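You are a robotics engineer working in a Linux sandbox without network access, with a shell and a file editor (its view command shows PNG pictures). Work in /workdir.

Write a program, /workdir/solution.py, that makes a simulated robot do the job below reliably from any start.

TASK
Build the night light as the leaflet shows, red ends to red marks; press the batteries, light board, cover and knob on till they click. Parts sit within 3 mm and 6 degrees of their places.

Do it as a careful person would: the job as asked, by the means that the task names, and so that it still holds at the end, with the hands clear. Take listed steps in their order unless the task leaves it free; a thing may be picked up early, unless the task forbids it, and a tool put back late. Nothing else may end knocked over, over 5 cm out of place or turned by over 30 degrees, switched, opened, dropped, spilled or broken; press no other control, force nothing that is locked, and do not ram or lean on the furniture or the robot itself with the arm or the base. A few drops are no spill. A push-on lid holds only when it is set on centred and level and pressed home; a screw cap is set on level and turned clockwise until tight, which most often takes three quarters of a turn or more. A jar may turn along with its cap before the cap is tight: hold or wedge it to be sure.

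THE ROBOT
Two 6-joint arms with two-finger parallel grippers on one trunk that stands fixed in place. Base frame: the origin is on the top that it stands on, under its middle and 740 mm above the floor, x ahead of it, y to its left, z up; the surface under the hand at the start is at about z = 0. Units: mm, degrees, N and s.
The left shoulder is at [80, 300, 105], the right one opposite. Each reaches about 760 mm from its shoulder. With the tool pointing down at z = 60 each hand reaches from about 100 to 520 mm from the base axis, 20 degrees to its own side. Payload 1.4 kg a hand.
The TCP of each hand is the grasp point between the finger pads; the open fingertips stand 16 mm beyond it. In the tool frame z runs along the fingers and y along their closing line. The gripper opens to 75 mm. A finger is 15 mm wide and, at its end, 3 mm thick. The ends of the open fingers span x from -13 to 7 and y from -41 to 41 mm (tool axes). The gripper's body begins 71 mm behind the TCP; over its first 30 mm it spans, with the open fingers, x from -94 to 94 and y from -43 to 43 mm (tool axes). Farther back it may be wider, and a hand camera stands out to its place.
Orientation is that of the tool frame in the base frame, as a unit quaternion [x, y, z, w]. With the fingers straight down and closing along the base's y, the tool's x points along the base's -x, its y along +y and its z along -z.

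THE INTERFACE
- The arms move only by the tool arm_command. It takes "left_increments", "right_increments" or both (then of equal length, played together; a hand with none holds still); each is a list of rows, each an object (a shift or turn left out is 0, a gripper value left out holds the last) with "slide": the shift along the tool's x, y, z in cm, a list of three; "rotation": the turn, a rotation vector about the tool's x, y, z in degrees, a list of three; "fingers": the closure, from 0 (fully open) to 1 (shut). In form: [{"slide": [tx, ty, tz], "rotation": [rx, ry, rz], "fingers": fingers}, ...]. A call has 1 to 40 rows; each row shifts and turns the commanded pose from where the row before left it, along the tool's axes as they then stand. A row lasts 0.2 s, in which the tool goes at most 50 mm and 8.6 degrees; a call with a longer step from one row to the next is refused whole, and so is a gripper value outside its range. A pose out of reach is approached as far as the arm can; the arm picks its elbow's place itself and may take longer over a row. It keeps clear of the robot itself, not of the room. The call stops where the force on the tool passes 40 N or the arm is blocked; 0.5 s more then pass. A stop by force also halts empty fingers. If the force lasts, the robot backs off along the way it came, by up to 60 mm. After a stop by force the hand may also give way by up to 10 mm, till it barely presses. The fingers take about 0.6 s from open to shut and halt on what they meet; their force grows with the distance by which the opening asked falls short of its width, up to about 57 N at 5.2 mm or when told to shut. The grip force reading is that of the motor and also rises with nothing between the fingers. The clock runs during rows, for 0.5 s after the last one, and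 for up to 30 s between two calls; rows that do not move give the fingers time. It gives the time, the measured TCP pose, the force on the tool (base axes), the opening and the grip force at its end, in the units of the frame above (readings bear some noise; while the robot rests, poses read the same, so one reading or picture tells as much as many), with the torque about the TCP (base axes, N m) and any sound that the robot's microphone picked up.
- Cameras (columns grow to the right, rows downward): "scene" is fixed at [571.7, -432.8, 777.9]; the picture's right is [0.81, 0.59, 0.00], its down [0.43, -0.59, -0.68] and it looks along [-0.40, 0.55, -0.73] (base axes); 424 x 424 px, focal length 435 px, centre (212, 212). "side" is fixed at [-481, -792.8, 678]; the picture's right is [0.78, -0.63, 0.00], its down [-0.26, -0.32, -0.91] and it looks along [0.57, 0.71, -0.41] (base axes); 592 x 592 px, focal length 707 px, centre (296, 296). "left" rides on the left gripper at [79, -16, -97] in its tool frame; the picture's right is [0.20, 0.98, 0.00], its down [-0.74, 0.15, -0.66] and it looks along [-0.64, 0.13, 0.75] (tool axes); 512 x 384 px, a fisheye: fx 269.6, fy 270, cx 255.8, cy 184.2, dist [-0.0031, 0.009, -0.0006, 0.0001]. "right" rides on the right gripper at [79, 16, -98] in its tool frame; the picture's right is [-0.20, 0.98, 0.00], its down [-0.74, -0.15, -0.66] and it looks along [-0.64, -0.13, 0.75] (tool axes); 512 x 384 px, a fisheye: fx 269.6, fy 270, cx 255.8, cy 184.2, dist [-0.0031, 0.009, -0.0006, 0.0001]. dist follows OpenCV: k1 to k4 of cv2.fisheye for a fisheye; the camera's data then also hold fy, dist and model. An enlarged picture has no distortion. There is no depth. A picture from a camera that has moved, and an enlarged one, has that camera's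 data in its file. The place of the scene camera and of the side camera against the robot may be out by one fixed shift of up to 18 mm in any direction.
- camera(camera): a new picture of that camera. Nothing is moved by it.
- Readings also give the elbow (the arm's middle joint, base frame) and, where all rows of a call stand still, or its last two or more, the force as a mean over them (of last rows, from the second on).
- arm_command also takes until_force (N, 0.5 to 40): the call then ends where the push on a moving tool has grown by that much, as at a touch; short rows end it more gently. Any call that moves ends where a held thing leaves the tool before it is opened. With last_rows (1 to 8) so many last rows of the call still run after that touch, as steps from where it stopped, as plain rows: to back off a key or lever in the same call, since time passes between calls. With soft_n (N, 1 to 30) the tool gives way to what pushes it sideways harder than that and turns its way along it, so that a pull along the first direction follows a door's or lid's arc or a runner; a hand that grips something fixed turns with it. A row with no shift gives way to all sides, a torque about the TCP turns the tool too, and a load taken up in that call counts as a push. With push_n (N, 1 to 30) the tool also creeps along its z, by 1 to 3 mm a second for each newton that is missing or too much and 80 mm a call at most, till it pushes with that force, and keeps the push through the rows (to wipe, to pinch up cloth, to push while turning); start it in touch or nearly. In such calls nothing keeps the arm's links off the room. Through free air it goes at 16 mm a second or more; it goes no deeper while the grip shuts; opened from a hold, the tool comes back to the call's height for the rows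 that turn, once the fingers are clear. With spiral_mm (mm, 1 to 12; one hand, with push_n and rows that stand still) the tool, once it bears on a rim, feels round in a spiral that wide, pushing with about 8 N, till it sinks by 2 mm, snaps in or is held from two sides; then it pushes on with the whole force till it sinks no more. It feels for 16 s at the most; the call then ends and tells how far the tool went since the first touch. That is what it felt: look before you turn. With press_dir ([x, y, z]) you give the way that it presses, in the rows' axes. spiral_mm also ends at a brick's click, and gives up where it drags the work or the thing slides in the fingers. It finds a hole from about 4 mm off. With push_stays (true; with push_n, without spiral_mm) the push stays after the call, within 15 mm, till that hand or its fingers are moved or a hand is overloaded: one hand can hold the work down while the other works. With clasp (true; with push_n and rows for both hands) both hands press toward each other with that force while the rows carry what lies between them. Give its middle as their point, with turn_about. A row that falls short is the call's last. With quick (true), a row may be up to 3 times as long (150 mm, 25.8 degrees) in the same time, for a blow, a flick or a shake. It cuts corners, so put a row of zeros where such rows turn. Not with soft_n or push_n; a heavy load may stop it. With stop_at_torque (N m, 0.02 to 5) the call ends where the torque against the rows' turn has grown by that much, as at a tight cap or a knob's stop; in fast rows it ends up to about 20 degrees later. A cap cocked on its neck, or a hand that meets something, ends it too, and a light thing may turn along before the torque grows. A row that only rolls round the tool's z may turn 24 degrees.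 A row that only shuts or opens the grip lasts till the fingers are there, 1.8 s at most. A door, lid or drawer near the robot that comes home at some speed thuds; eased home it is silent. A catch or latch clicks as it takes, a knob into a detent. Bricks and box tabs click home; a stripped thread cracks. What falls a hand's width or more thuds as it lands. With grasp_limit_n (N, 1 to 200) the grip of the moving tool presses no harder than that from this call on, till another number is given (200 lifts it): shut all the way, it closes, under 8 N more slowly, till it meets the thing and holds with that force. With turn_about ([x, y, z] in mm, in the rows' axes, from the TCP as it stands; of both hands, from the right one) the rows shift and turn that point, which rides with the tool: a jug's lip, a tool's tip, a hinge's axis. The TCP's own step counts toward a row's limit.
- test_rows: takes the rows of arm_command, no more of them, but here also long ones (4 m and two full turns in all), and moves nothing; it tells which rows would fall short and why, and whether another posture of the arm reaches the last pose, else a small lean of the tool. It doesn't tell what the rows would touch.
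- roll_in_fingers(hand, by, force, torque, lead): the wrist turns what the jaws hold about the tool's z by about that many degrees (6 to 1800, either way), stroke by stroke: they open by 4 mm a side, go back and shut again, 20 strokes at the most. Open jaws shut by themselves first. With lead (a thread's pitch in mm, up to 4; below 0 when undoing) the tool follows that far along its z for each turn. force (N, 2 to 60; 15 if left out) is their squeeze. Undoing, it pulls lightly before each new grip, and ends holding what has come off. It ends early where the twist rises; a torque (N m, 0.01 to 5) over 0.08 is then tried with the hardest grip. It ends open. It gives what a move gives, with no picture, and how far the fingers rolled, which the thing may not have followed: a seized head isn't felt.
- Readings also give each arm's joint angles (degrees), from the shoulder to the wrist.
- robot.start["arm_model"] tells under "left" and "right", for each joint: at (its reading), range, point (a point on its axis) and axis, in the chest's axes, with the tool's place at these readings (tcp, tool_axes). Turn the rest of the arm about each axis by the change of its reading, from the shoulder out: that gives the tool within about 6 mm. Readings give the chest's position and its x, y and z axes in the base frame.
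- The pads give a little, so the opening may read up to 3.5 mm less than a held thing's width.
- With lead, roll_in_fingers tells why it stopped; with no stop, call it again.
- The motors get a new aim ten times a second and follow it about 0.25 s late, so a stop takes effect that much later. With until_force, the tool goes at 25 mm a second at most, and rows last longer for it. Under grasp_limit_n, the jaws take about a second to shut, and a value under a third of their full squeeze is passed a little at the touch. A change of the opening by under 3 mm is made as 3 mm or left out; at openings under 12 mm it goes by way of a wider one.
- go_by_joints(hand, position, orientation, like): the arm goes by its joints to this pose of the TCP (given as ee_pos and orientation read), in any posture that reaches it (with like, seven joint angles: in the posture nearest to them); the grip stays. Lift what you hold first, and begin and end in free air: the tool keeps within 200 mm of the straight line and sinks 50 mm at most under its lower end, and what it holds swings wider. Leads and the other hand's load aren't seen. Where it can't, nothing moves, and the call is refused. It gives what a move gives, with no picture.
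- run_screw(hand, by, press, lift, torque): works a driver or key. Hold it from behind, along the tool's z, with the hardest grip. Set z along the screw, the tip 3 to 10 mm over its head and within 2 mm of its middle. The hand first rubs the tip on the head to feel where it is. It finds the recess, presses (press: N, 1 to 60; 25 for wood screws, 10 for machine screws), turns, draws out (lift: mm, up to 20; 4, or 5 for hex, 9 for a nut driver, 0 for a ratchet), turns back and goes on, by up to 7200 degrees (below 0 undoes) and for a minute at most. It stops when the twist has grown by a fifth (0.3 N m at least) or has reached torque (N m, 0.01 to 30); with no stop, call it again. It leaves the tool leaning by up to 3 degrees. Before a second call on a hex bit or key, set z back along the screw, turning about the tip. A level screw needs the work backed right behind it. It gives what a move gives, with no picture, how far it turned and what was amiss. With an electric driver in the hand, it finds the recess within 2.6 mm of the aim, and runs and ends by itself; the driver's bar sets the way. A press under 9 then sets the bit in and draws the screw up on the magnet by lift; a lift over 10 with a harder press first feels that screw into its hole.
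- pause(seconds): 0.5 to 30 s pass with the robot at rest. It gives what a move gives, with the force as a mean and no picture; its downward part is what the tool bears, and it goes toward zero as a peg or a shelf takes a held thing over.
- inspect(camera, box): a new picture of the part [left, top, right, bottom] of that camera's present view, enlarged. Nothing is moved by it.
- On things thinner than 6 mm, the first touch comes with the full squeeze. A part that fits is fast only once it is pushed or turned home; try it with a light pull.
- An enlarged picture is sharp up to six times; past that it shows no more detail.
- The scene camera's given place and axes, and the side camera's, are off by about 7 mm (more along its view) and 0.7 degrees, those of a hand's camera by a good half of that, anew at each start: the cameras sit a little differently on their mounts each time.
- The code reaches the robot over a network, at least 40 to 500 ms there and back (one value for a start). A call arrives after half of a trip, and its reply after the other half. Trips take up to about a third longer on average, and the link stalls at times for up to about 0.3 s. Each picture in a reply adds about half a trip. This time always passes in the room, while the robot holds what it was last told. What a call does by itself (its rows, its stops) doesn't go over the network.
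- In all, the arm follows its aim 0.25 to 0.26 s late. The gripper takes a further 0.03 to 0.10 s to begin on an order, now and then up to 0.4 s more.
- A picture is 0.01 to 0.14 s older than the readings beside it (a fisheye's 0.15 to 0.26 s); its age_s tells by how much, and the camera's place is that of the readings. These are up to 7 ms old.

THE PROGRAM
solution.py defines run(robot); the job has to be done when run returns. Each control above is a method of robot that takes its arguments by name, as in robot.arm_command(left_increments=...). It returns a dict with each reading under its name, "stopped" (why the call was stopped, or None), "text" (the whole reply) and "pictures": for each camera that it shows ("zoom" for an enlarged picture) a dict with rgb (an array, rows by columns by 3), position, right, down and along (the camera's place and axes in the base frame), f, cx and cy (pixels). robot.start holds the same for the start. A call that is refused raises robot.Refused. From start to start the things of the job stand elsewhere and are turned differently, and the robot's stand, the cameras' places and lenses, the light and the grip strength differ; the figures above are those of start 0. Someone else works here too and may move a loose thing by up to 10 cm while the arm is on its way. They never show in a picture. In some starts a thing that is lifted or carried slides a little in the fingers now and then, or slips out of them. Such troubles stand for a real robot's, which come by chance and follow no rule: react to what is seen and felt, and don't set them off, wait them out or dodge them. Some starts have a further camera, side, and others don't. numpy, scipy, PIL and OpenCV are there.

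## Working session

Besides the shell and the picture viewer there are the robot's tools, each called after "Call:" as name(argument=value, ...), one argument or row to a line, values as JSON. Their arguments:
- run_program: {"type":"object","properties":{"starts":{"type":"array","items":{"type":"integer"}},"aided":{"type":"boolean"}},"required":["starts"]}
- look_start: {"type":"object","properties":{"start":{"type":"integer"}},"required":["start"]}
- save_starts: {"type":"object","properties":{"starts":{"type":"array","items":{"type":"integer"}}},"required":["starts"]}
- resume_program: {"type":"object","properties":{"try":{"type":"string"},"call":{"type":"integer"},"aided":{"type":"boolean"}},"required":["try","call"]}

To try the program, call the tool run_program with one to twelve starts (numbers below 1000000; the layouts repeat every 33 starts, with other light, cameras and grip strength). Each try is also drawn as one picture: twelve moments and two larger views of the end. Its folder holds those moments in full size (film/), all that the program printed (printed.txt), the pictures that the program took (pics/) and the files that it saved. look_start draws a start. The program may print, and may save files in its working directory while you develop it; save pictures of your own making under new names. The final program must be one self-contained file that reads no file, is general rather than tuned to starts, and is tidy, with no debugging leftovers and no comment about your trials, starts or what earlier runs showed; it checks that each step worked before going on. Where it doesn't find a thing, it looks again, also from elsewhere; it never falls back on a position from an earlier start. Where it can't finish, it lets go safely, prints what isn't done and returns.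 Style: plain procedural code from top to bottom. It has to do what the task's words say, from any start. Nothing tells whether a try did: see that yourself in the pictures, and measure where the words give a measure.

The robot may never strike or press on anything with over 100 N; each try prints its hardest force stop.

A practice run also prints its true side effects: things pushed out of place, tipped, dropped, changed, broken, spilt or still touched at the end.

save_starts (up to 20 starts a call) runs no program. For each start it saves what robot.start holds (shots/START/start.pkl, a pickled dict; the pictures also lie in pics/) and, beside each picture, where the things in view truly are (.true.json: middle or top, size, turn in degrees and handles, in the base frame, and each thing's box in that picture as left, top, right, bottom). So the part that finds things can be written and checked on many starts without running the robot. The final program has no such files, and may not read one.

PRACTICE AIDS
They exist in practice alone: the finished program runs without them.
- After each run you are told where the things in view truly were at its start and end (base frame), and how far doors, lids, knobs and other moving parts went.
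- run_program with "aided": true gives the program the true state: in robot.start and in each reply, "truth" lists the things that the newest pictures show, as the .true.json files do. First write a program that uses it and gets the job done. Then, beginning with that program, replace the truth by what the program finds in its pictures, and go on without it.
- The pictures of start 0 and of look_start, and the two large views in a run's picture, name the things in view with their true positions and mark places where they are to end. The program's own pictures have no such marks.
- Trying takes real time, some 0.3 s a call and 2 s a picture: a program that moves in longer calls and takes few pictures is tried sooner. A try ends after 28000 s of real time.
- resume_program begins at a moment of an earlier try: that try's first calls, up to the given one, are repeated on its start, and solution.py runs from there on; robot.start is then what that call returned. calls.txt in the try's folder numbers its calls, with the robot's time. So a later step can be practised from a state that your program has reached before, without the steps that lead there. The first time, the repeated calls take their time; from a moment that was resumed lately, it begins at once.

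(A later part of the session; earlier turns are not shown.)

```bash
cd /workdir; ls; wc -l lib/*.py
```

```text
armpic.py
calib_fit.py
calib_fit2.py
calib_views.py
colstat.py
dev.py
fing.py
fit_base0.py
fit_base1.py
fit_cover.py
fit_finger.py
fit_panels.py
fric.py
grip0.py
kinerr.py
layouts.py
leaf.py
lib
lib.py
mont.py
pics
plan_dbg.py
plan_test.py
pole.py
runs
shots
solution.py
src
start0
truth_table.py
v
walls.py
  137 lib/10_geometry.py
  171 lib/20_models.py
  253 lib/30_vision.py
   86 lib/40_belief.py
  110 lib/50_room.py
  114 lib/55_motion.py
  132 lib/57_looking.py
   75 lib/60_grips.py
   25 lib/90_run.py
 1103 total
```

```bash
cd /workdir; cat lib/10_geometry.py lib/20_models.py
```

```text
"""Builds the night light: two batteries, light board, cover, knob and four panels go onto the lamp base.

All lengths are in mm. A pose is a 4 x 4 matrix; most functions also take stacks of poses.
"""
import cv2
import numpy as np
from scipy.spatial import ConvexHull
from scipy.spatial.transform import Rotation

X, Y, Z = range(3)


# ---------------------------------------------------------------- poses

def shift(x=0.0, y=0.0, z=0.0):
    offset = np.stack(np.broadcast_arrays(x, y, z), -1)
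    T = np.tile(np.eye(4), offset.shape[:-1] + (1, 1))
    T[..., :3, 3] = offset
    return T


def turn(axis, degrees):
    angle, i, j = np.radians(degrees), (axis + 1) % 3, (axis + 2) % 3
    T = np.tile(np.eye(4), np.shape(angle) + (1, 1))
    T[..., i, i] = T[..., j, j] = np.cos(angle)
    T[..., j, i], T[..., i, j] = np.sin(angle), -np.sin(angle)
    return T


def pose(axes, position):
    T = shift(*position)
    T[:3, :3] = axes
    return T


def inv(T):
    return np.linalg.inv(T)


def apply(T, points):
    return np.asarray(points, float) @ np.swapaxes(T[..., :3, :3], -1, -2) + (T[..., None, :3, 3] if T.ndim > 2 else T[:3, 3])


def nudge(step):
    """The pose that shifts by step[:3] and turns by the rotation vector step[3:] (degrees)."""
    step = np.asarray(step, float)
    T = shift(step[..., 0], step[..., 1], step[..., 2])
    T[..., :3, :3] = Rotation.from_rotvec(np.radians(step[..., 3:].reshape(-1, 3))).as_matrix().reshape(T.shape[:-2] + (3, 3))
    return T


def gap(A, B):
    """The step, in A's axes, that nudges A to B."""
    D = inv(A) @ B
    spin = Rotation.from_matrix(D[..., :3, :3].reshape(-1, 3, 3)).as_rotvec().reshape(D.shape[:-2] + (3,))
    return np.concatenate([D[..., :3, 3], np.degrees(spin)], -1)


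def length(v):
    return np.linalg.norm(v, axis=-1)


def spread(mm, degrees):
    """Covariance of a pose."""
    return np.diag(np.r_[np.broadcast_to(mm, 3), np.broadcast_to(degrees, 3)] ** 2.0)


def ramp(x, low, high):
    return np.clip((x - low) / (high - low), 0.0, 1.0)


# ---------------------------------------------------------------- the arms

SIDE = {"left": 1.0, "right": -1.0}
FOOT = {hand: shift(60, 300 * side, 105) for hand, side in SIDE.items()}
SHOULDER, UPPER, FORE, BEND, WRIST = 20.0, 264.0, 252.25, 13.75, 74.0
WRIST_TO_TCP = shift(44.0, 0, 166.3)
DOWN = turn(Y, 180)


def frames(q, hand):
    """Frames of the upper arm, forearm, wrist link, roll housing and tool at the joint angles q."""
    q = np.moveaxis(np.asarray(q, float), -1, 0)
    upper = FOOT[hand] @ turn(Z, q[0]) @ shift(SHOULDER) @ turn(Y, q[1])
    fore = upper @ shift(z=UPPER) @ turn(Y, q[2] - BEND)
    wrist = fore @ shift(z=FORE) @ turn(Y, q[3] + BEND)
    housing = wrist @ shift(z=WRIST) @ turn(X, q[4])
    return upper, fore, wrist, housing, housing @ turn(Z, q[5]) @ WRIST_TO_TCP


def solve_joints(tool, hand):
    """Elbow-up joint angles for a tool pose; where the arm is too short, the elbow is straight."""
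    W = inv(FOOT[hand]) @ tool @ inv(WRIST_TO_TCP)
    swing = np.degrees(np.arctan2(W[..., 1, 3], W[..., 0, 3]))
    M = turn(Z, -swing) @ W
    pitch = np.arctan2(-M[..., 0, 2], -M[..., 2, 2]) + np.pi
    r, z = M[..., 0, 3] - SHOULDER - WRIST * np.sin(pitch), M[..., 2, 3] - WRIST * np.cos(pitch)
    fold = np.arccos(np.clip((r * r + z * z - UPPER ** 2 - FORE ** 2) / (2 * UPPER * FORE), -1, 1))
    lift = np.arctan2(r, z) - np.arctan2(FORE * np.sin(fold), UPPER + FORE * np.cos(fold))
    tilt, roll = -np.arcsin(np.clip(M[..., 1, 2], -1, 1)), np.arctan2(M[..., 1, 0], M[..., 1, 1])
    lift, fold, pitch, tilt, roll = np.degrees([lift, fold, pitch, tilt, roll])
    return np.stack([swing, lift, fold + BEND, pitch - lift - fold - BEND, tilt, roll], -1)


def joint_room(q):
    """Degrees by which the joints stay inside their working ranges."""
    low, high = np.array([(-148, 148), (-88, 118), (24, 175), (-88, 88), (-80, 80), (-118, 118)]).T
    return np.minimum(q - low, high - q).min(-1)


# An arm's errors: joint offsets, the pose of its foot, the sag of four joints, and what is left over at the tool.
ARM_SPREAD = np.r_[2, 2, 2, 3.5, 3, 3, 12, 8, 8, 1, 1.5, 0.3, 0.4, 0.4, 1.5, 1.5, 0.7, 0.7, 0.7, 0.22, 0.22, 0.22]
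OFFSETS, STAND, SAG, LEFT_OVER = slice(0, 6), slice(6, 12), slice(12, 16), slice(16, 22)


def joint_errors(errors, q, hand):
    *links, tool = frames(q, hand)
    weight = tool[..., :3, :] @ [-35, 0, -90, 1]
    levers = [np.cross(link[..., :3, axis], weight - link[..., :3, 3])[..., 2] for link, axis in zip(links, (Y, Y, Y, X))]
    sag = -errors[..., SAG] * np.stack(levers, -1) / 300
    return errors[..., OFFSETS] + np.concatenate([0 * sag[..., :1], sag, 0 * sag[..., :1]], -1)


def true_frames(errors, q, hand):
    """Where the links and the tool truly are when the joints read q."""
    stand = FOOT[hand] @ nudge(errors[..., STAND]) @ inv(FOOT[hand])
    *links, tool = (stand @ link for link in frames(q + joint_errors(errors, q, hand), hand))
    return links + [tool @ nudge(errors[..., LEFT_OVER])]


def true_joints(errors, tool, hand):
    """What the joints must read for the tool to be truly at this pose."""
    stand = FOOT[hand] @ nudge(errors[STAND]) @ inv(FOOT[hand])
    q = solve_joints(inv(stand) @ tool @ inv(nudge(errors[LEFT_OVER])), hand)
    return q - joint_errors(errors, q - errors[OFFSETS], hand)


# ---------------------------------------------------------------- shapes made of convex solids

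# name: log(R/G), log(B/G) and log brightness against the grey table, and the spread of the hue in degrees
COLOURS = {
    "table": (0, 0, 0, 0), "dark": (0, 0, -1.2, 0), "white": (0, 0, 0.3, 0), "metal": (0, 0, -0.1, 0),
    "shade": (0, 0, -1.0, 0), "red": (0.9, -0.05, -0.7, 16), "orange": (0.6, -1.0, -0.5, 13),
    "wood": (0.16, -0.40, -0.1, 16), "yellow": (0.17, -0.8, -0.1, 14), "brown": (0.33, -0.30, -0.9, 14),
    "green": (-0.6, -0.6, -0.7, 14), "cell": (-0.5, -0.28, -0.8, 16), "blue": (-0.45, 0.52, -0.5, 20),
    "purple": (0.38, 0.62, -0.7, 22), "paper": (0, 0, 0.2, 0)}
NAMES = list(COLOURS)
TONES = np.array(list(COLOURS.values()), float)


def box(x, y, z):
    return np.array([(i, j, k) for i in x for j in y for k in z], float)


def drum(x, y, z, radius, sides=24):
    """An upright cylinder."""
    a = np.arange(sides) * 2 * np.pi / sides
    return np.array([(x + radius * np.cos(t), y + radius * np.sin(t), k) for k in z for t in a])


def patch(x, y, z):
    """A printed mark on a level face."""
    return box(x, y, (z, z + 0.05))


def model_of(solids):
    """Planes and edges of a list of (corner points, colour name)."""
    planes, first, ends, normals, owner, count = [], [], [], [], [], 0
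    for n, (points, _) in enumerate(solids):
        hull = ConvexHull(points)
        eq = hull.equations
        face = (np.abs(eq[:, None] - eq[None]).max(-1) < 1e-6).argmax(1)
        first.append(sum(map(len, planes)))
        planes.append(eq[np.unique(face)])
        for i, beside in enumerate(hull.neighbors):
            for k, j in enumerate(beside):
                if i < j and face[i] != face[j]:
                    ends.append(count + np.delete(hull.simplices[i], k))
                    normals.append((eq[i, :3], eq[j, :3]))
                    owner.append(n)
        count += len(points)
    return {"points": np.vstack([p for p, _ in solids]), "planes": np.vstack(planes).astype(np.float32),
            "first": np.array(first), "ends": np.array(ends), "normals": np.array(normals), "owner": np.array(owner),
            "colour": np.array([NAMES.index(c) for _, c in solids])}


# ---------------------------------------------------------------- the kit

PANELS = {"wave": "blue", "hill": "green", "mountain": "purple", "sun": "orange"}
BATTERIES = ("first battery", "second battery")
SLOT_Y, RACK_Y, TAB = (2.5, 13.5, 24.5, 35.5), (-69, -23, 23, 69), 14.0
SHEET = shift(y=-96.5) @ turn(X, 62)


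def base_solids():
    solids = [(box((-75, 75), (-50, 50), (0, 8)), "wood"),
              (np.vstack([box((-71.6, 71.6), (-46.6, 46.6), (8, 11)), box((-68.6, 68.6), (-43.6, 43.6), (14,))]), "dark"),
              (patch((-56.2, -48), (2.9, 35.1), 14), "red"),
              (drum(0, -28, (14, 28.5), 7.4, 12), "metal"), (drum(0, -28, (28.5, 52.5), 3, 12), "metal")]
    for side in (-1, 1):
        x = 40.1 * side
        solids += [(patch((-37.2, -26.9), (19 + 2.9 * side, 19 + 9.1 * side), 14), "yellow"),
                   (patch((x - 25.2, x - 16), (-11.7, -9.5), 14), "white"),
                   (patch((x + 16.1, x + 23.5), (-10, -7.3), 14), "red"), (patch((x + 18.5, x + 21.1), (-12.3, -4.9), 14), "red"),
                   (box((x + 25.8, x + 28.5), (-33.9, -22.1), (14, 28.7)), "red"),
                   (box((x - 25.8, x - 28.5), (-33.9, -22.1), (14, 28.7)), "metal"),
                   (box((-44.5, 44.5), (19 + 19 * side, 19 + 22.3 * side), (14, 17)), "dark"),
                   (box((41 * side, 44.5 * side), (0, 38), (14, 17)), "dark")]
        solids += [(box((x + 18 * a, x + 24 * a), (-28 + 7.6 * b, -28 + 10 * b), (14, 24)), "dark")
                   for a in (-1, 1) for b in (-1, 1)]
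    return solids


def cover_solids():
    slots = [(patch((-30.5, 30.5), (y - 2.45, y + 2.45), 43.2), "shade") for y in SLOT_Y]
    return [(box((-75, 75), (-50, 50), (0, 31.8)), "wood"), (box((-42, 42), (-5.7, 43.7), (31.8, 43.2)), "wood"),
            (drum(0, -28, (31.8, 31.85), 4.55, 12), "shade")] + slots


def board_solids():
    diodes = [(patch((x - 1.8, x + 1.8), (y - 1.85, y + 1.85), 14.3), "yellow")
              for x in -21 + 10.41 * np.arange(6) for y in (-7.77, 7.77)]
    return [(box((-40, 40), (-18, 18), (0, 14.25)), "white"), (patch((-37.8, -28.6), (-16.2, 16.2), 14.3), "red")] + diodes


def battery_solids():
    return [(drum(0, 0, ends, 7.1)[:, [2, 0, 1]], colour) for ends, colour in (((-25, 10.35), "cell"), ((10.35, 24.25), "red"))]


def knob_solids():
    return [(np.vstack([drum(0, 0, (0, 15), 10.9), drum(0, 0, (17,), 9.4)]), "dark")]


def panel_top(name, x):
    """Height of a panel's upper edge over the foot of its tab."""
    x = np.abs(x)
    if name == "wave":
        return 45 + 4 * np.cos(2 * np.pi * x / 30)
    if name == "hill":
        return 64 - 9 * np.cos(2 * np.pi * x / 70)
    if name == "mountain":
        return np.interp(x, (0, 22, 38, 60), (100, 78, 90, 70))
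    return np.where(x <= 42, 86 + np.sqrt(np.maximum(42 ** 2 - x ** 2, 0)), 80)


def slab(outline):
    return np.array([(x, y, z) for x, z in outline for y in (-2, 2)], float)


def panel_solids(name):
    if name == "sun":
        arc = np.linspace(0, np.pi, 19)
        pieces = [box((-60, 60), (-2, 2), (TAB, 80)), slab([(42, 70), *zip(42 * np.cos(arc), 86 + 42 * np.sin(arc)), (-42, 70)])]
    else:
        x = {"wave": np.linspace(-60, 60, 25), "hill": np.linspace(-60, 60, 19), "mountain": (-60, -38, -22, 0, 22, 38, 60)}[name]
        pieces = [slab([(a, TAB), (b, TAB), (a, panel_top(name, a)), (b, panel_top(name, b))]) for a, b in zip(x, x[1:])]
    return [(piece, PANELS[name]) for piece in [box((-30, 30), (-2, 2), (0, TAB))] + pieces]


def rack_solids():
    walls = [(box((-35, 35), (y + 2.5 * side, y + 8.5 * side), (6, 19)), "brown") for y in RACK_Y for side in (-1, 1)]
    return [(box((-35, 35), (-87, 87), (0, 6)), "brown")] + walls


def rest_solids():
    return [(box((-32, 32), (-40, 40), (0, 3)), "brown")]


def leaflet_solids():
    return [(apply(SHEET, box((-210, 210), (0, 297), (-3, 0))), "paper")]


def hand_solids(opening):
    """The fingers and the gripper's body in the tool's frame."""
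    sections = ((15.5, -4.7, 6.1, 0.1, 2.95), (2, -16.6, 6.15, 0, 5.25), (-13, -30.35, 6.55, 0.9, 7.9),
                (-46, -60.3, 6.2, 2.9, 22.05), (-58, -76.3, 6.2, 3.9, 26.5))
    solids = [(box((-94, 8), (-70, 70), (-92, -58)), "dark")]
    for side in (-1, 1):
        rings = [box((x0, x1), (side * (opening / 2 + y0), side * (opening / 2 + y1)), (z,)) for z, x0, x1, y0, y1 in sections]
        solids += [(np.vstack(pair), "dark") for pair in zip(rings, rings[1:])]
    return solids


MODELS = {name: model_of(solids) for name, solids in {
    "base": base_solids(), "cover": cover_solids(), "rack": rack_solids(), "board": board_solids(),
    **{name: battery_solids() for name in BATTERIES}, "knob": knob_solids(), "rest": rest_solids(),
    "leaflet": leaflet_solids(), **{name: panel_solids(name) for name in PANELS}}.items()}

# Plainer shapes, to keep clear of.
BULK = {name: model_of([(points, "dark") for points in solids]) for name, solids in {
    "base": [box((-75, 75), (-50, 50), (0, 14)), box((-45, 45), (-3, 41), (0, 17)), box((-7, 7), (-35, -21), (0, 29)),
             box((-3, 3), (-31, -25), (0, 53))]
            + [box((x + 18 * a, x + 29 * a), (-38, -18), (0, 29)) for x in (-40, 40) for a in (-1, 1)],
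    "cover": [box((-75, 75), (-50, 50), (0, 32)), box((-42, 42), (-5.7, 43.7), (0, 44))],
    "rack": [box((-35, 35), (-87, 87), (0, 19))], "board": [box((-40, 40), (-18, 18), (0, 14.3))],
    **{name: [drum(0, 0, (-25, 25), 7.3, 12)[:, [2, 0, 1]]] for name in BATTERIES}, "knob": [drum(0, 0, (0, 17), 11.2, 12)],
    "rest": [box((-32, 32), (-40, 40), (0, 3))] + [box((8 * a, 24 * a), (-32, 32), (0, 13)) for a in (-1, 1)],
    "leaflet": [np.vstack([box((-218, 218), (-105, 105), (0,)), box((-218, 218), (32, 55), (272,))])],
    "wave": [box((-60, 60), (-2, 2), (0, 49))], "hill": [box((-60, 60), (-2, 2), (0, 73))],
    "mountain": [slab([(-60, 0), (60, 0), (60, 70), (38, 90), (0, 100), (-38, 90), (-60, 70)])],
    "sun": [box((-60, 60), (-2, 2), (0, 80)), drum(0, 86, (-2, 2), 43, 12)[:, [0, 2, 1]]]}.items()}

# The order of the leaflet, and each part's place in the frame of the base.
PLACES = {"first battery": shift(-40.1, -28, 23), "second battery": shift(40.1, -28, 23), "board": shift(0, 19, 14),
          "cover": shift(0, 0, 8), "knob": shift(0, -28, 41),
          **{name: shift(0, y, 51.2 - TAB) for name, y in zip(PANELS, SLOT_Y)}}
```

```bash
cd /workdir; cat lib/30_vision.py lib/40_belief.py
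```

```text
# ---------------------------------------------------------------- pictures

def log_colour(rgb):
    v = np.log(np.asarray(rgb, np.float32) + 6.0)
    return np.stack([v[..., 0] - v[..., 1], v[..., 2] - v[..., 1], v.mean(-1)], -1)


def table_tone(rgb):
    """Tone of the grey table: the commonest near-neutral colour among the brighter pixels."""
    f = log_colour(cv2.GaussianBlur(rgb, (0, 0), 1.5)[::3, ::3]).reshape(-1, 3)
    f = f[(np.hypot(f[:, 0] - 0.05, f[:, 1] + 0.05) < 0.27) & (f[:, 2] > 4.3)]
    if len(f) < 100:
        return np.array([0.03, -0.03, 5.0], np.float32)
    tone = np.median(f, 0)
    for _ in range(3):
        near = f[np.hypot(f[:, 0] - tone[0], f[:, 1] - tone[1]) < 0.06]
        tone = np.median(near, 0) if len(near) else tone
    return tone


def prepare(picture, usual=None):
    """A picture with its colours put relative to the table's; usual is the tone that this camera mostly shows."""
    pic = dict(picture)
    rgb = np.ascontiguousarray(picture["rgb"])
    tone = table_tone(rgb)
    if usual is not None and (length(tone[:2] - usual[:2]) > 0.06 or abs(tone[2] - usual[2]) > 0.35):
        tone = usual
    smooth = cv2.GaussianBlur(rgb.astype(np.float32), (0, 0), 0.7)
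    pic["tone"] = tone
    pic["feature"] = log_colour(smooth) - tone
    pic["balanced"] = smooth * np.exp(-np.array([tone[0], 0, tone[1]], np.float32) - tone[2])
    pic["size"] = np.array(rgb.shape[1::-1])
    pic["camera"] = pose(np.array([picture["right"], picture["down"], picture["along"]]).T, picture["position"])
    return pic


def project(pic, P):
    """Pixel of points given in the camera's frame."""
    P = np.asarray(P, float)
    if pic.get("model") == "fisheye":
        r = np.hypot(P[..., 0], P[..., 1]) + 1e-9
        a = np.arctan2(r, P[..., 2])
        k = a * np.polyval(np.r_[pic["dist"][::-1], 1.0], np.minimum(a * a, 2.0)) / r
    else:
        k = 1.0 / np.maximum(P[..., 2], 1e-3)
    return np.stack([pic["cx"] + pic["f"] * k * P[..., 0], pic["cy"] + pic.get("fy", pic["f"]) * k * P[..., 1]], -1) - 0.5


def rays(pic, uv):
    """Unit directions of pixels in the camera's frame."""
    m = (np.asarray(uv, float) + 0.5 - [pic["cx"], pic["cy"]]) / [pic["f"], pic.get("fy", pic["f"])]
    if pic.get("model") == "fisheye":
        r = np.hypot(m[..., 0], m[..., 1]) + 1e-9
        a = r
        for _ in range(3):
            a = r / np.polyval(np.r_[pic["dist"][::-1], 1.0], a * a)
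        return np.concatenate([m * (np.sin(a) / r)[..., None], np.cos(a)[..., None]], -1)
    d = np.concatenate([m, np.ones(m.shape[:-1] + (1,))], -1)
    return d / length(d)[..., None]


def inside(pic, uv, border=0.0):
    return np.all((uv >= border) & (uv <= pic["size"] - 1 - border), -1)


def sample(image, uv):
    uv = uv.astype(np.float32)
    return cv2.remap(image, uv[..., 0], uv[..., 1], cv2.INTER_LINEAR, borderMode=cv2.BORDER_REPLICATE)


def likeness(feature, colour):
    """From 0 to 1: how much these pixels look like the colour with this number."""
    a, b, light = feature[..., 0], feature[..., 1], feature[..., 2]
    ra, rb, _, width = TONES[colour]
    strength, name = np.hypot(a, b), NAMES[colour]
    if width:
        off = np.degrees(np.arctan2(a * rb - b * ra, a * ra + b * rb))
        like = ramp(strength / np.hypot(ra, rb), 0.2, 0.6) * np.exp(-0.5 * (off / width) ** 2)
        return like * ramp(strength, 1.05, 0.8) if name in ("wood", "brown") else like
    grey = ramp(strength, 0.3, 0.15)
    if name == "dark":
        return grey * ramp(light, -0.3, -0.9)
    if name == "shade":
        return ramp(light, -0.3, -0.9)
    if name in ("white", "paper"):
        return grey * ramp(light, -0.5, 0.15)
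    return grey * ramp(light, -1.1, -0.6)


def colour_map(pic, colour, blur):
    key = ("map", colour, blur)
    if key not in pic:
        pic[key] = cv2.GaussianBlur(likeness(pic["feature"], colour).astype(np.float32), (0, 0), blur)
    return pic[key]


# ---------------------------------------------------------------- fitting a shape to a picture

def cast_rays(model, T, directions):
    """Distance to the model at pose T (camera frame) along each ray, and the solid that is met (-1: none)."""
    back = inv(T)
    planes = model["planes"]
    toward = (directions @ back[:3, :3].T).astype(np.float32) @ planes[:, :3].T
    toward[toward == 0] = 1e-9
    t = -(planes[:, :3] @ back[:3, 3].astype(np.float32) + planes[:, 3]) / toward
    enter = np.maximum.reduceat(np.where(toward < 0, t, -np.inf), model["first"], axis=1)
    leave = np.minimum.reduceat(np.where(toward > 0, t, np.inf), model["first"], axis=1)
    enter[(enter > leave) | (enter < 0)] = np.inf
    distance = enter.min(1)
    return distance, np.where(np.isfinite(distance), enter.argmin(1), -1)


def colours_along(scene, directions):
    """Distance, model number and colour that each ray meets first in a list of (model, pose)."""
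    distance = np.full(len(directions), np.inf)
    which, colour = np.full(len(directions), -1), np.zeros(len(directions), int)
    for n, (model, T) in enumerate(scene):
        d, solid = cast_rays(model, T, directions)
        nearer = d < distance
        distance[nearer], which[nearer], colour[nearer] = d[nearer], n, model["colour"][solid[nearer]]
    return distance, which, colour


def outline_samples(pic, model, T, others, spacing=7.0):
    """Points on the visible edges where the model's colour changes, with both colours and the edge's normal."""
    eye = inv(T)[:3, 3]
    A, B = model["points"][model["ends"]].transpose(1, 0, 2)
    facing = np.einsum("ijk,ik->ij", model["normals"], eye - A) > 0
    ahead = (apply(T, A)[:, 2] > 20) & (apply(T, B)[:, 2] > 20)
    edge = np.flatnonzero((facing[:, 0] != facing[:, 1]) & ahead)
    pixels = length(project(pic, apply(T, A[edge])) - project(pic, apply(T, B[edge])))
    count = np.where(pixels > 2.5, np.clip(np.round(pixels / spacing), 1, 120), 0).astype(int)
    edge = np.repeat(edge, count)
    t = (np.arange(len(edge)) - np.repeat(np.cumsum(count) - count, count) + 0.5) / np.repeat(count, count)
    P = A[edge] + t[:, None] * (B - A)[edge]
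    uv = project(pic, apply(T, P))
    keep = inside(pic, uv, 4)
    edge, t, P, uv = edge[keep], t[keep], P[keep], uv[keep]
    way = project(pic, apply(T, P + 1e-3 * (B - A)[edge])) - uv
    normal = way[:, ::-1] * [1, -1] / (length(way)[:, None] + 1e-12)
    outward = model["normals"][edge].sum(1)
    normal *= np.sign(np.sum((project(pic, apply(T, P + 0.01 * outward)) - uv) * normal, 1))[:, None]
    probes = rays(pic, uv[None] + np.array([-2.2, -0.3, 0.3, 2.2])[:, None, None] * normal).reshape(-1, 3)
    distance, which, colour = (v.reshape(4, -1) for v in colours_along([(model, T)] + list(others), probes))
    own, depth = model["colour"][model["owner"][edge]], length(apply(T, P))
    keep = (which[1] == 0) & (colour[0] == own) & (colour[1] == own) & (colour[2] != own) & (colour[2] == colour[3])
    keep &= (distance[1] > depth - 4.0) & (distance[2] > depth - 1.5) & (distance[3] > depth - 4.0)
    for side in (-7.0, 7.0):
        keep &= colours_along(others, rays(pic, uv + side * normal))[0] > depth - 2.0
    return {"edge": edge[keep], "t": t[keep], "P": P[keep], "normal": normal[keep], "own": own[keep], "beyond": colour[2][keep]}


def find_edges(pic, samples, uv, reach):
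    """Offset along each sample's normal to the best edge between its two colours, and how sure that is."""
    steps = np.arange(-reach - 3, reach + 4.0)
    line = uv[:, None] + steps[None, :, None] * samples["normal"][:, None]
    across = samples["normal"][:, None, ::-1] * [1.2, -1.2]
    rgb, feature = (sum(sample(pic[k], line + s * across) for s in (-1, 0, 1)) / 3 for k in ("balanced", "feature"))
    signal, score = np.zeros(line.shape[:2]), np.zeros((len(uv), len(steps) - 4))
    for own, beyond in set(zip(samples["own"], samples["beyond"])):
        m = (samples["own"] == own) & (samples["beyond"] == beyond)
        tinted = [(c, sign) for c, sign in ((own, 1), (beyond, -1)) if TONES[c, 3]]
        brighter = np.sign(TONES[own, 2] - TONES[beyond, 2])
        if not tinted or "shade" in (NAMES[own], NAMES[beyond]):
            signal[m] = brighter * rgb[m].mean(-1)
            light = brighter * feature[m][..., 2]
            score[m] = ramp(light[:, :-4] - light[:, 4:], 0.05, 0.4)
            if NAMES[own] == "dark":
                score[m] *= ramp(np.hypot(feature[m][:, :-4, 0], feature[m][:, :-4, 1]), 0.45, 0.25)
            continue
        for c, sign in tinted:
            hue = np.exp([TONES[c, 0], 0, TONES[c, 1]])
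            hue -= hue.mean()
            signal[m] += sign * rgb[m] @ (hue / length(hue))
            like = sign * likeness(feature[m], c)
            score[m] += ramp(like[:, :-4] - like[:, 4:], 0.05, 0.5) / len(tinted)
    slope = signal[:, 1:-3] - signal[:, 3:-1]
    left, mid, right = slope[:, :-2], slope[:, 1:-1], slope[:, 2:]
    peak = (mid >= left) & (mid > right) & (mid > 0.01)
    offset = steps[3:-3] + np.where(peak, 0.5 * (left - right) / np.minimum(left - 2 * mid + right, -1e-9), 0)
    sure = peak * score[:, 1:-1] * np.sqrt(np.maximum(mid, 0) / (mid.max(1, keepdims=True).clip(1e-6)))
    sure *= inside(pic, line[:, 3:-3], 2)
    best = (sure * np.exp(-0.5 * (offset / (0.7 * reach)) ** 2)).argmax(1)
    rows = np.arange(len(uv))
    return offset[rows, best], sure[rows, best]


def edge_slopes(pic, T, P, normal):
    """Pixels of the points, and how they move along their normals with each part of a nudge."""
    C = apply(T, P)
    uv = project(pic, C)
    g = np.stack([np.sum((project(pic, C + 0.01 * axis) - uv) * normal, 1) / 0.01 for axis in T[:3, :3].T], 1)
    return uv, np.hstack([g, np.radians(np.cross(P, g))])


def fit_pose(pic, model, T, doubt, others=(), prior=None, reaches=(12, 12, 8, 5, 4, 3)):
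    """Refine the model's pose T in the camera's frame by its edges. doubt is the covariance of the prior pose.

    Gives the pose, its covariance, the share of its edge points that were found, and their number."""
    prior = T if prior is None else prior
    known = inv(doubt)
    for n, reach in enumerate(reaches):
        if n % 2 == 0:
            samples = outline_samples(pic, model, T, others)
        if len(samples["P"]) < 8:
            return {"pose": prior, "doubt": doubt, "share": 0.0, "count": 0}
        uv, J = edge_slopes(pic, T, samples["P"], samples["normal"])
        offset, sure = find_edges(pic, samples, uv, reach)
        step, pull = np.zeros(6), gap(T, prior)
        for scale in (reach, 0.6 * reach, max(0.4 * reach, 1.5), max(0.4 * reach, 1.5)):
            weight = sure * np.maximum(1 - ((offset - J @ step) / (1.5 * scale)) ** 2, 0) ** 2
            weight *= min(1.0, 80.0 / (weight.sum() + 1e-9))
            total = known + J.T @ (weight[:, None] * J)
            step = np.linalg.solve(total, known @ pull + J.T @ (weight * offset))
        T = T @ nudge(step)
        found = (sure > 0.2) & (np.abs(offset - J @ step) < 1.5)
    return {"pose": T, "doubt": inv(total), "share": float(found.mean()), "count": int(found.sum())}


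def match_colours(pic, model, T, others, reach):
    """Slide the model's coloured patches over the picture by up to reach pixels: best score and moved pose."""
    uv = project(pic, apply(T, model["points"]))
    low, high = uv.min(0), uv.max(0)
    rim = 0.15 * max(high - low)
    low, high = np.maximum(low - rim, -reach), np.minimum(high + rim, pic["size"] + reach)
    if (high - low).min() < 4:
        return 0.0, T
    cell = max(1.0, np.sqrt(np.prod(high - low) / 1500))
    grid = np.stack(np.meshgrid(np.arange(low[0], high[0], cell), np.arange(low[1], high[1], cell)), -1)
    _, solid = cast_rays(model, T, rays(pic, grid).reshape(-1, 3))
    label = np.where(solid >= 0, model["colour"][solid], -1).reshape(grid.shape[:2])
    n = int(np.ceil(reach / cell))
    wide = np.stack(np.meshgrid(*(low[k] + cell * np.arange(-n, label.shape[1 - k] + n) for k in (0, 1))), -1)
    behind = colours_along(others, rays(pic, wide).reshape(-1, 3))[0] > length(apply(T, model["points"])).min()
    seen = (inside(pic, wide) & behind.reshape(wide.shape[:2])).astype(np.float32)
    score, shares = np.zeros((2 * n + 1, 2 * n + 1)), 0.0
    for colour in np.unique(label[label >= 0]):
        area = (label == colour).astype(np.float32)
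        ring = cv2.dilate(area, np.ones((7, 7))) - area
        like = sample(colour_map(pic, colour, round(0.5 * cell + 0.5)), wide) * seen
        means = [cv2.matchTemplate(like, m, cv2.TM_CCORR) / (cv2.matchTemplate(seen, m, cv2.TM_CCORR) + 0.25 * m.sum() + 1)
                 for m in (area, ring)]
        share = min(area.sum(), 25.0) * (1.0 if TONES[colour, 3] or NAMES[colour] == "dark" else 0.3)
        score += 1.25 * share * (means[0] - means[1])
        shares += share
    if not shares:
        return 0.0, T
    v, u = np.unravel_index(score.argmax(), score.shape)
    middle = (low + high) / 2
    a, b = rays(pic, middle), rays(pic, middle + cell * np.array([u - n, v - n]))
    return float(score.max() / shares), nudge(np.r_[0, 0, 0, np.degrees(np.cross(a, b))]) @ T


# ---------------------------------------------------------------- what is known: one Kalman filter for arms and things

ARM_PART = {hand: np.arange(22) + 22 * n for n, hand in enumerate(SIDE)}
THING_PART = {name: np.arange(6) + 44 + 6 * n for n, name in enumerate(MODELS)}


def arm_errors(job, hand):
    return job["state"][ARM_PART[hand]]


def tool_pose(job, hand):
    return true_frames(arm_errors(job, hand), job["arms"][hand]["q"], hand)[-1]


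def camera_pose(job, hand):
    return tool_pose(job, hand) @ job["arms"][hand]["mount"]


def thing_pose(job, name):
    if name in job["fitted"]:
        return thing_pose(job, "base") @ job["fitted"][name]
    return job["anchors"][name] @ nudge(job["state"][THING_PART[name]])


def thing_poses(job):
    """Poses of all the things that are known and in no hand."""
    return {name: thing_pose(job, name) for name in (*job["anchors"], *job["fitted"])}


def expect(job, name, T, doubt):
    """Forget what was known of a thing, and take it to be about at T."""
    part = THING_PART[name]
    job["fitted"].pop(name, None)
    job["anchors"][name], job["state"][part] = T, 0
    job["doubt"][part], job["doubt"][:, part] = 0, 0
    job["doubt"][np.ix_(part, part)] = doubt


def loosen(job, name, mm, degrees):
    """Allow for a thing having slid on the table."""
    part = THING_PART[name]
    job["doubt"][np.ix_(part, part)] += spread((mm, mm, 0), (0, 0, degrees))


def predict(job, hand, name, state):
    """A thing's pose in the frame of a hand's camera, and how that depends on the state."""
    part, arm = np.r_[ARM_PART[hand], THING_PART[name]], job["arms"][hand]
    states = state[part] + 0.01 * np.eye(29, 28, -1)
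    T = inv(true_frames(states[:, :22], np.tile(arm["q"], (29, 1)), hand)[-1] @ arm["mount"]) @ job["anchors"][name] @ nudge(states[:, 22:])
    slopes = np.zeros((6, len(state)))
    slopes[:, part] = gap(T[0], T[1:]).T / 0.01
    return T[0], slopes


def renew_left_over(job, hand):
    """The unexplained part of an arm's error holds only near where it was last seen."""
    arm, part = job["arms"][hand], ARM_PART[hand][LEFT_OVER]
    keep = 0.8 * np.exp(-length((arm["q"] - arm["looked from"]) * JOINT_TRAVEL) / 200)
    arm["looked from"] = arm["q"]
    job["state"][part] *= keep
    job["doubt"][part] *= keep
    job["doubt"][:, part] *= keep
    job["doubt"][part, part] += (1 - keep ** 2) * ARM_SPREAD[LEFT_OVER] ** 2


def believe(job, hand, name, fit):
    """Take in a thing's fitted pose, unless it is too unlike what was expected."""
    state, doubt = job["state"], job["doubt"]
    noise = fit["doubt"] + spread(0.15 + length(fit["pose"][:3, 3]) / 2000, 0.15)
    for _ in range(3):
        T, slopes = predict(job, hand, name, state)
        surprise = gap(T, fit["pose"]) + slopes @ (state - job["state"])
        weight = inv(slopes @ doubt @ slopes.T + noise)
        oddness = surprise @ weight @ surprise
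        if oddness > 16:
            weight = inv(slopes @ doubt @ slopes.T + noise * oddness / 16)
        gain = doubt @ slopes.T @ weight
        state = job["state"] + gain @ surprise
    fit["oddness"] = oddness
    if oddness > 80:
        return False
    doubt = doubt - gain @ slopes @ doubt
    job["state"], job["doubt"] = state, (doubt + doubt.T) / 2
    return True
```

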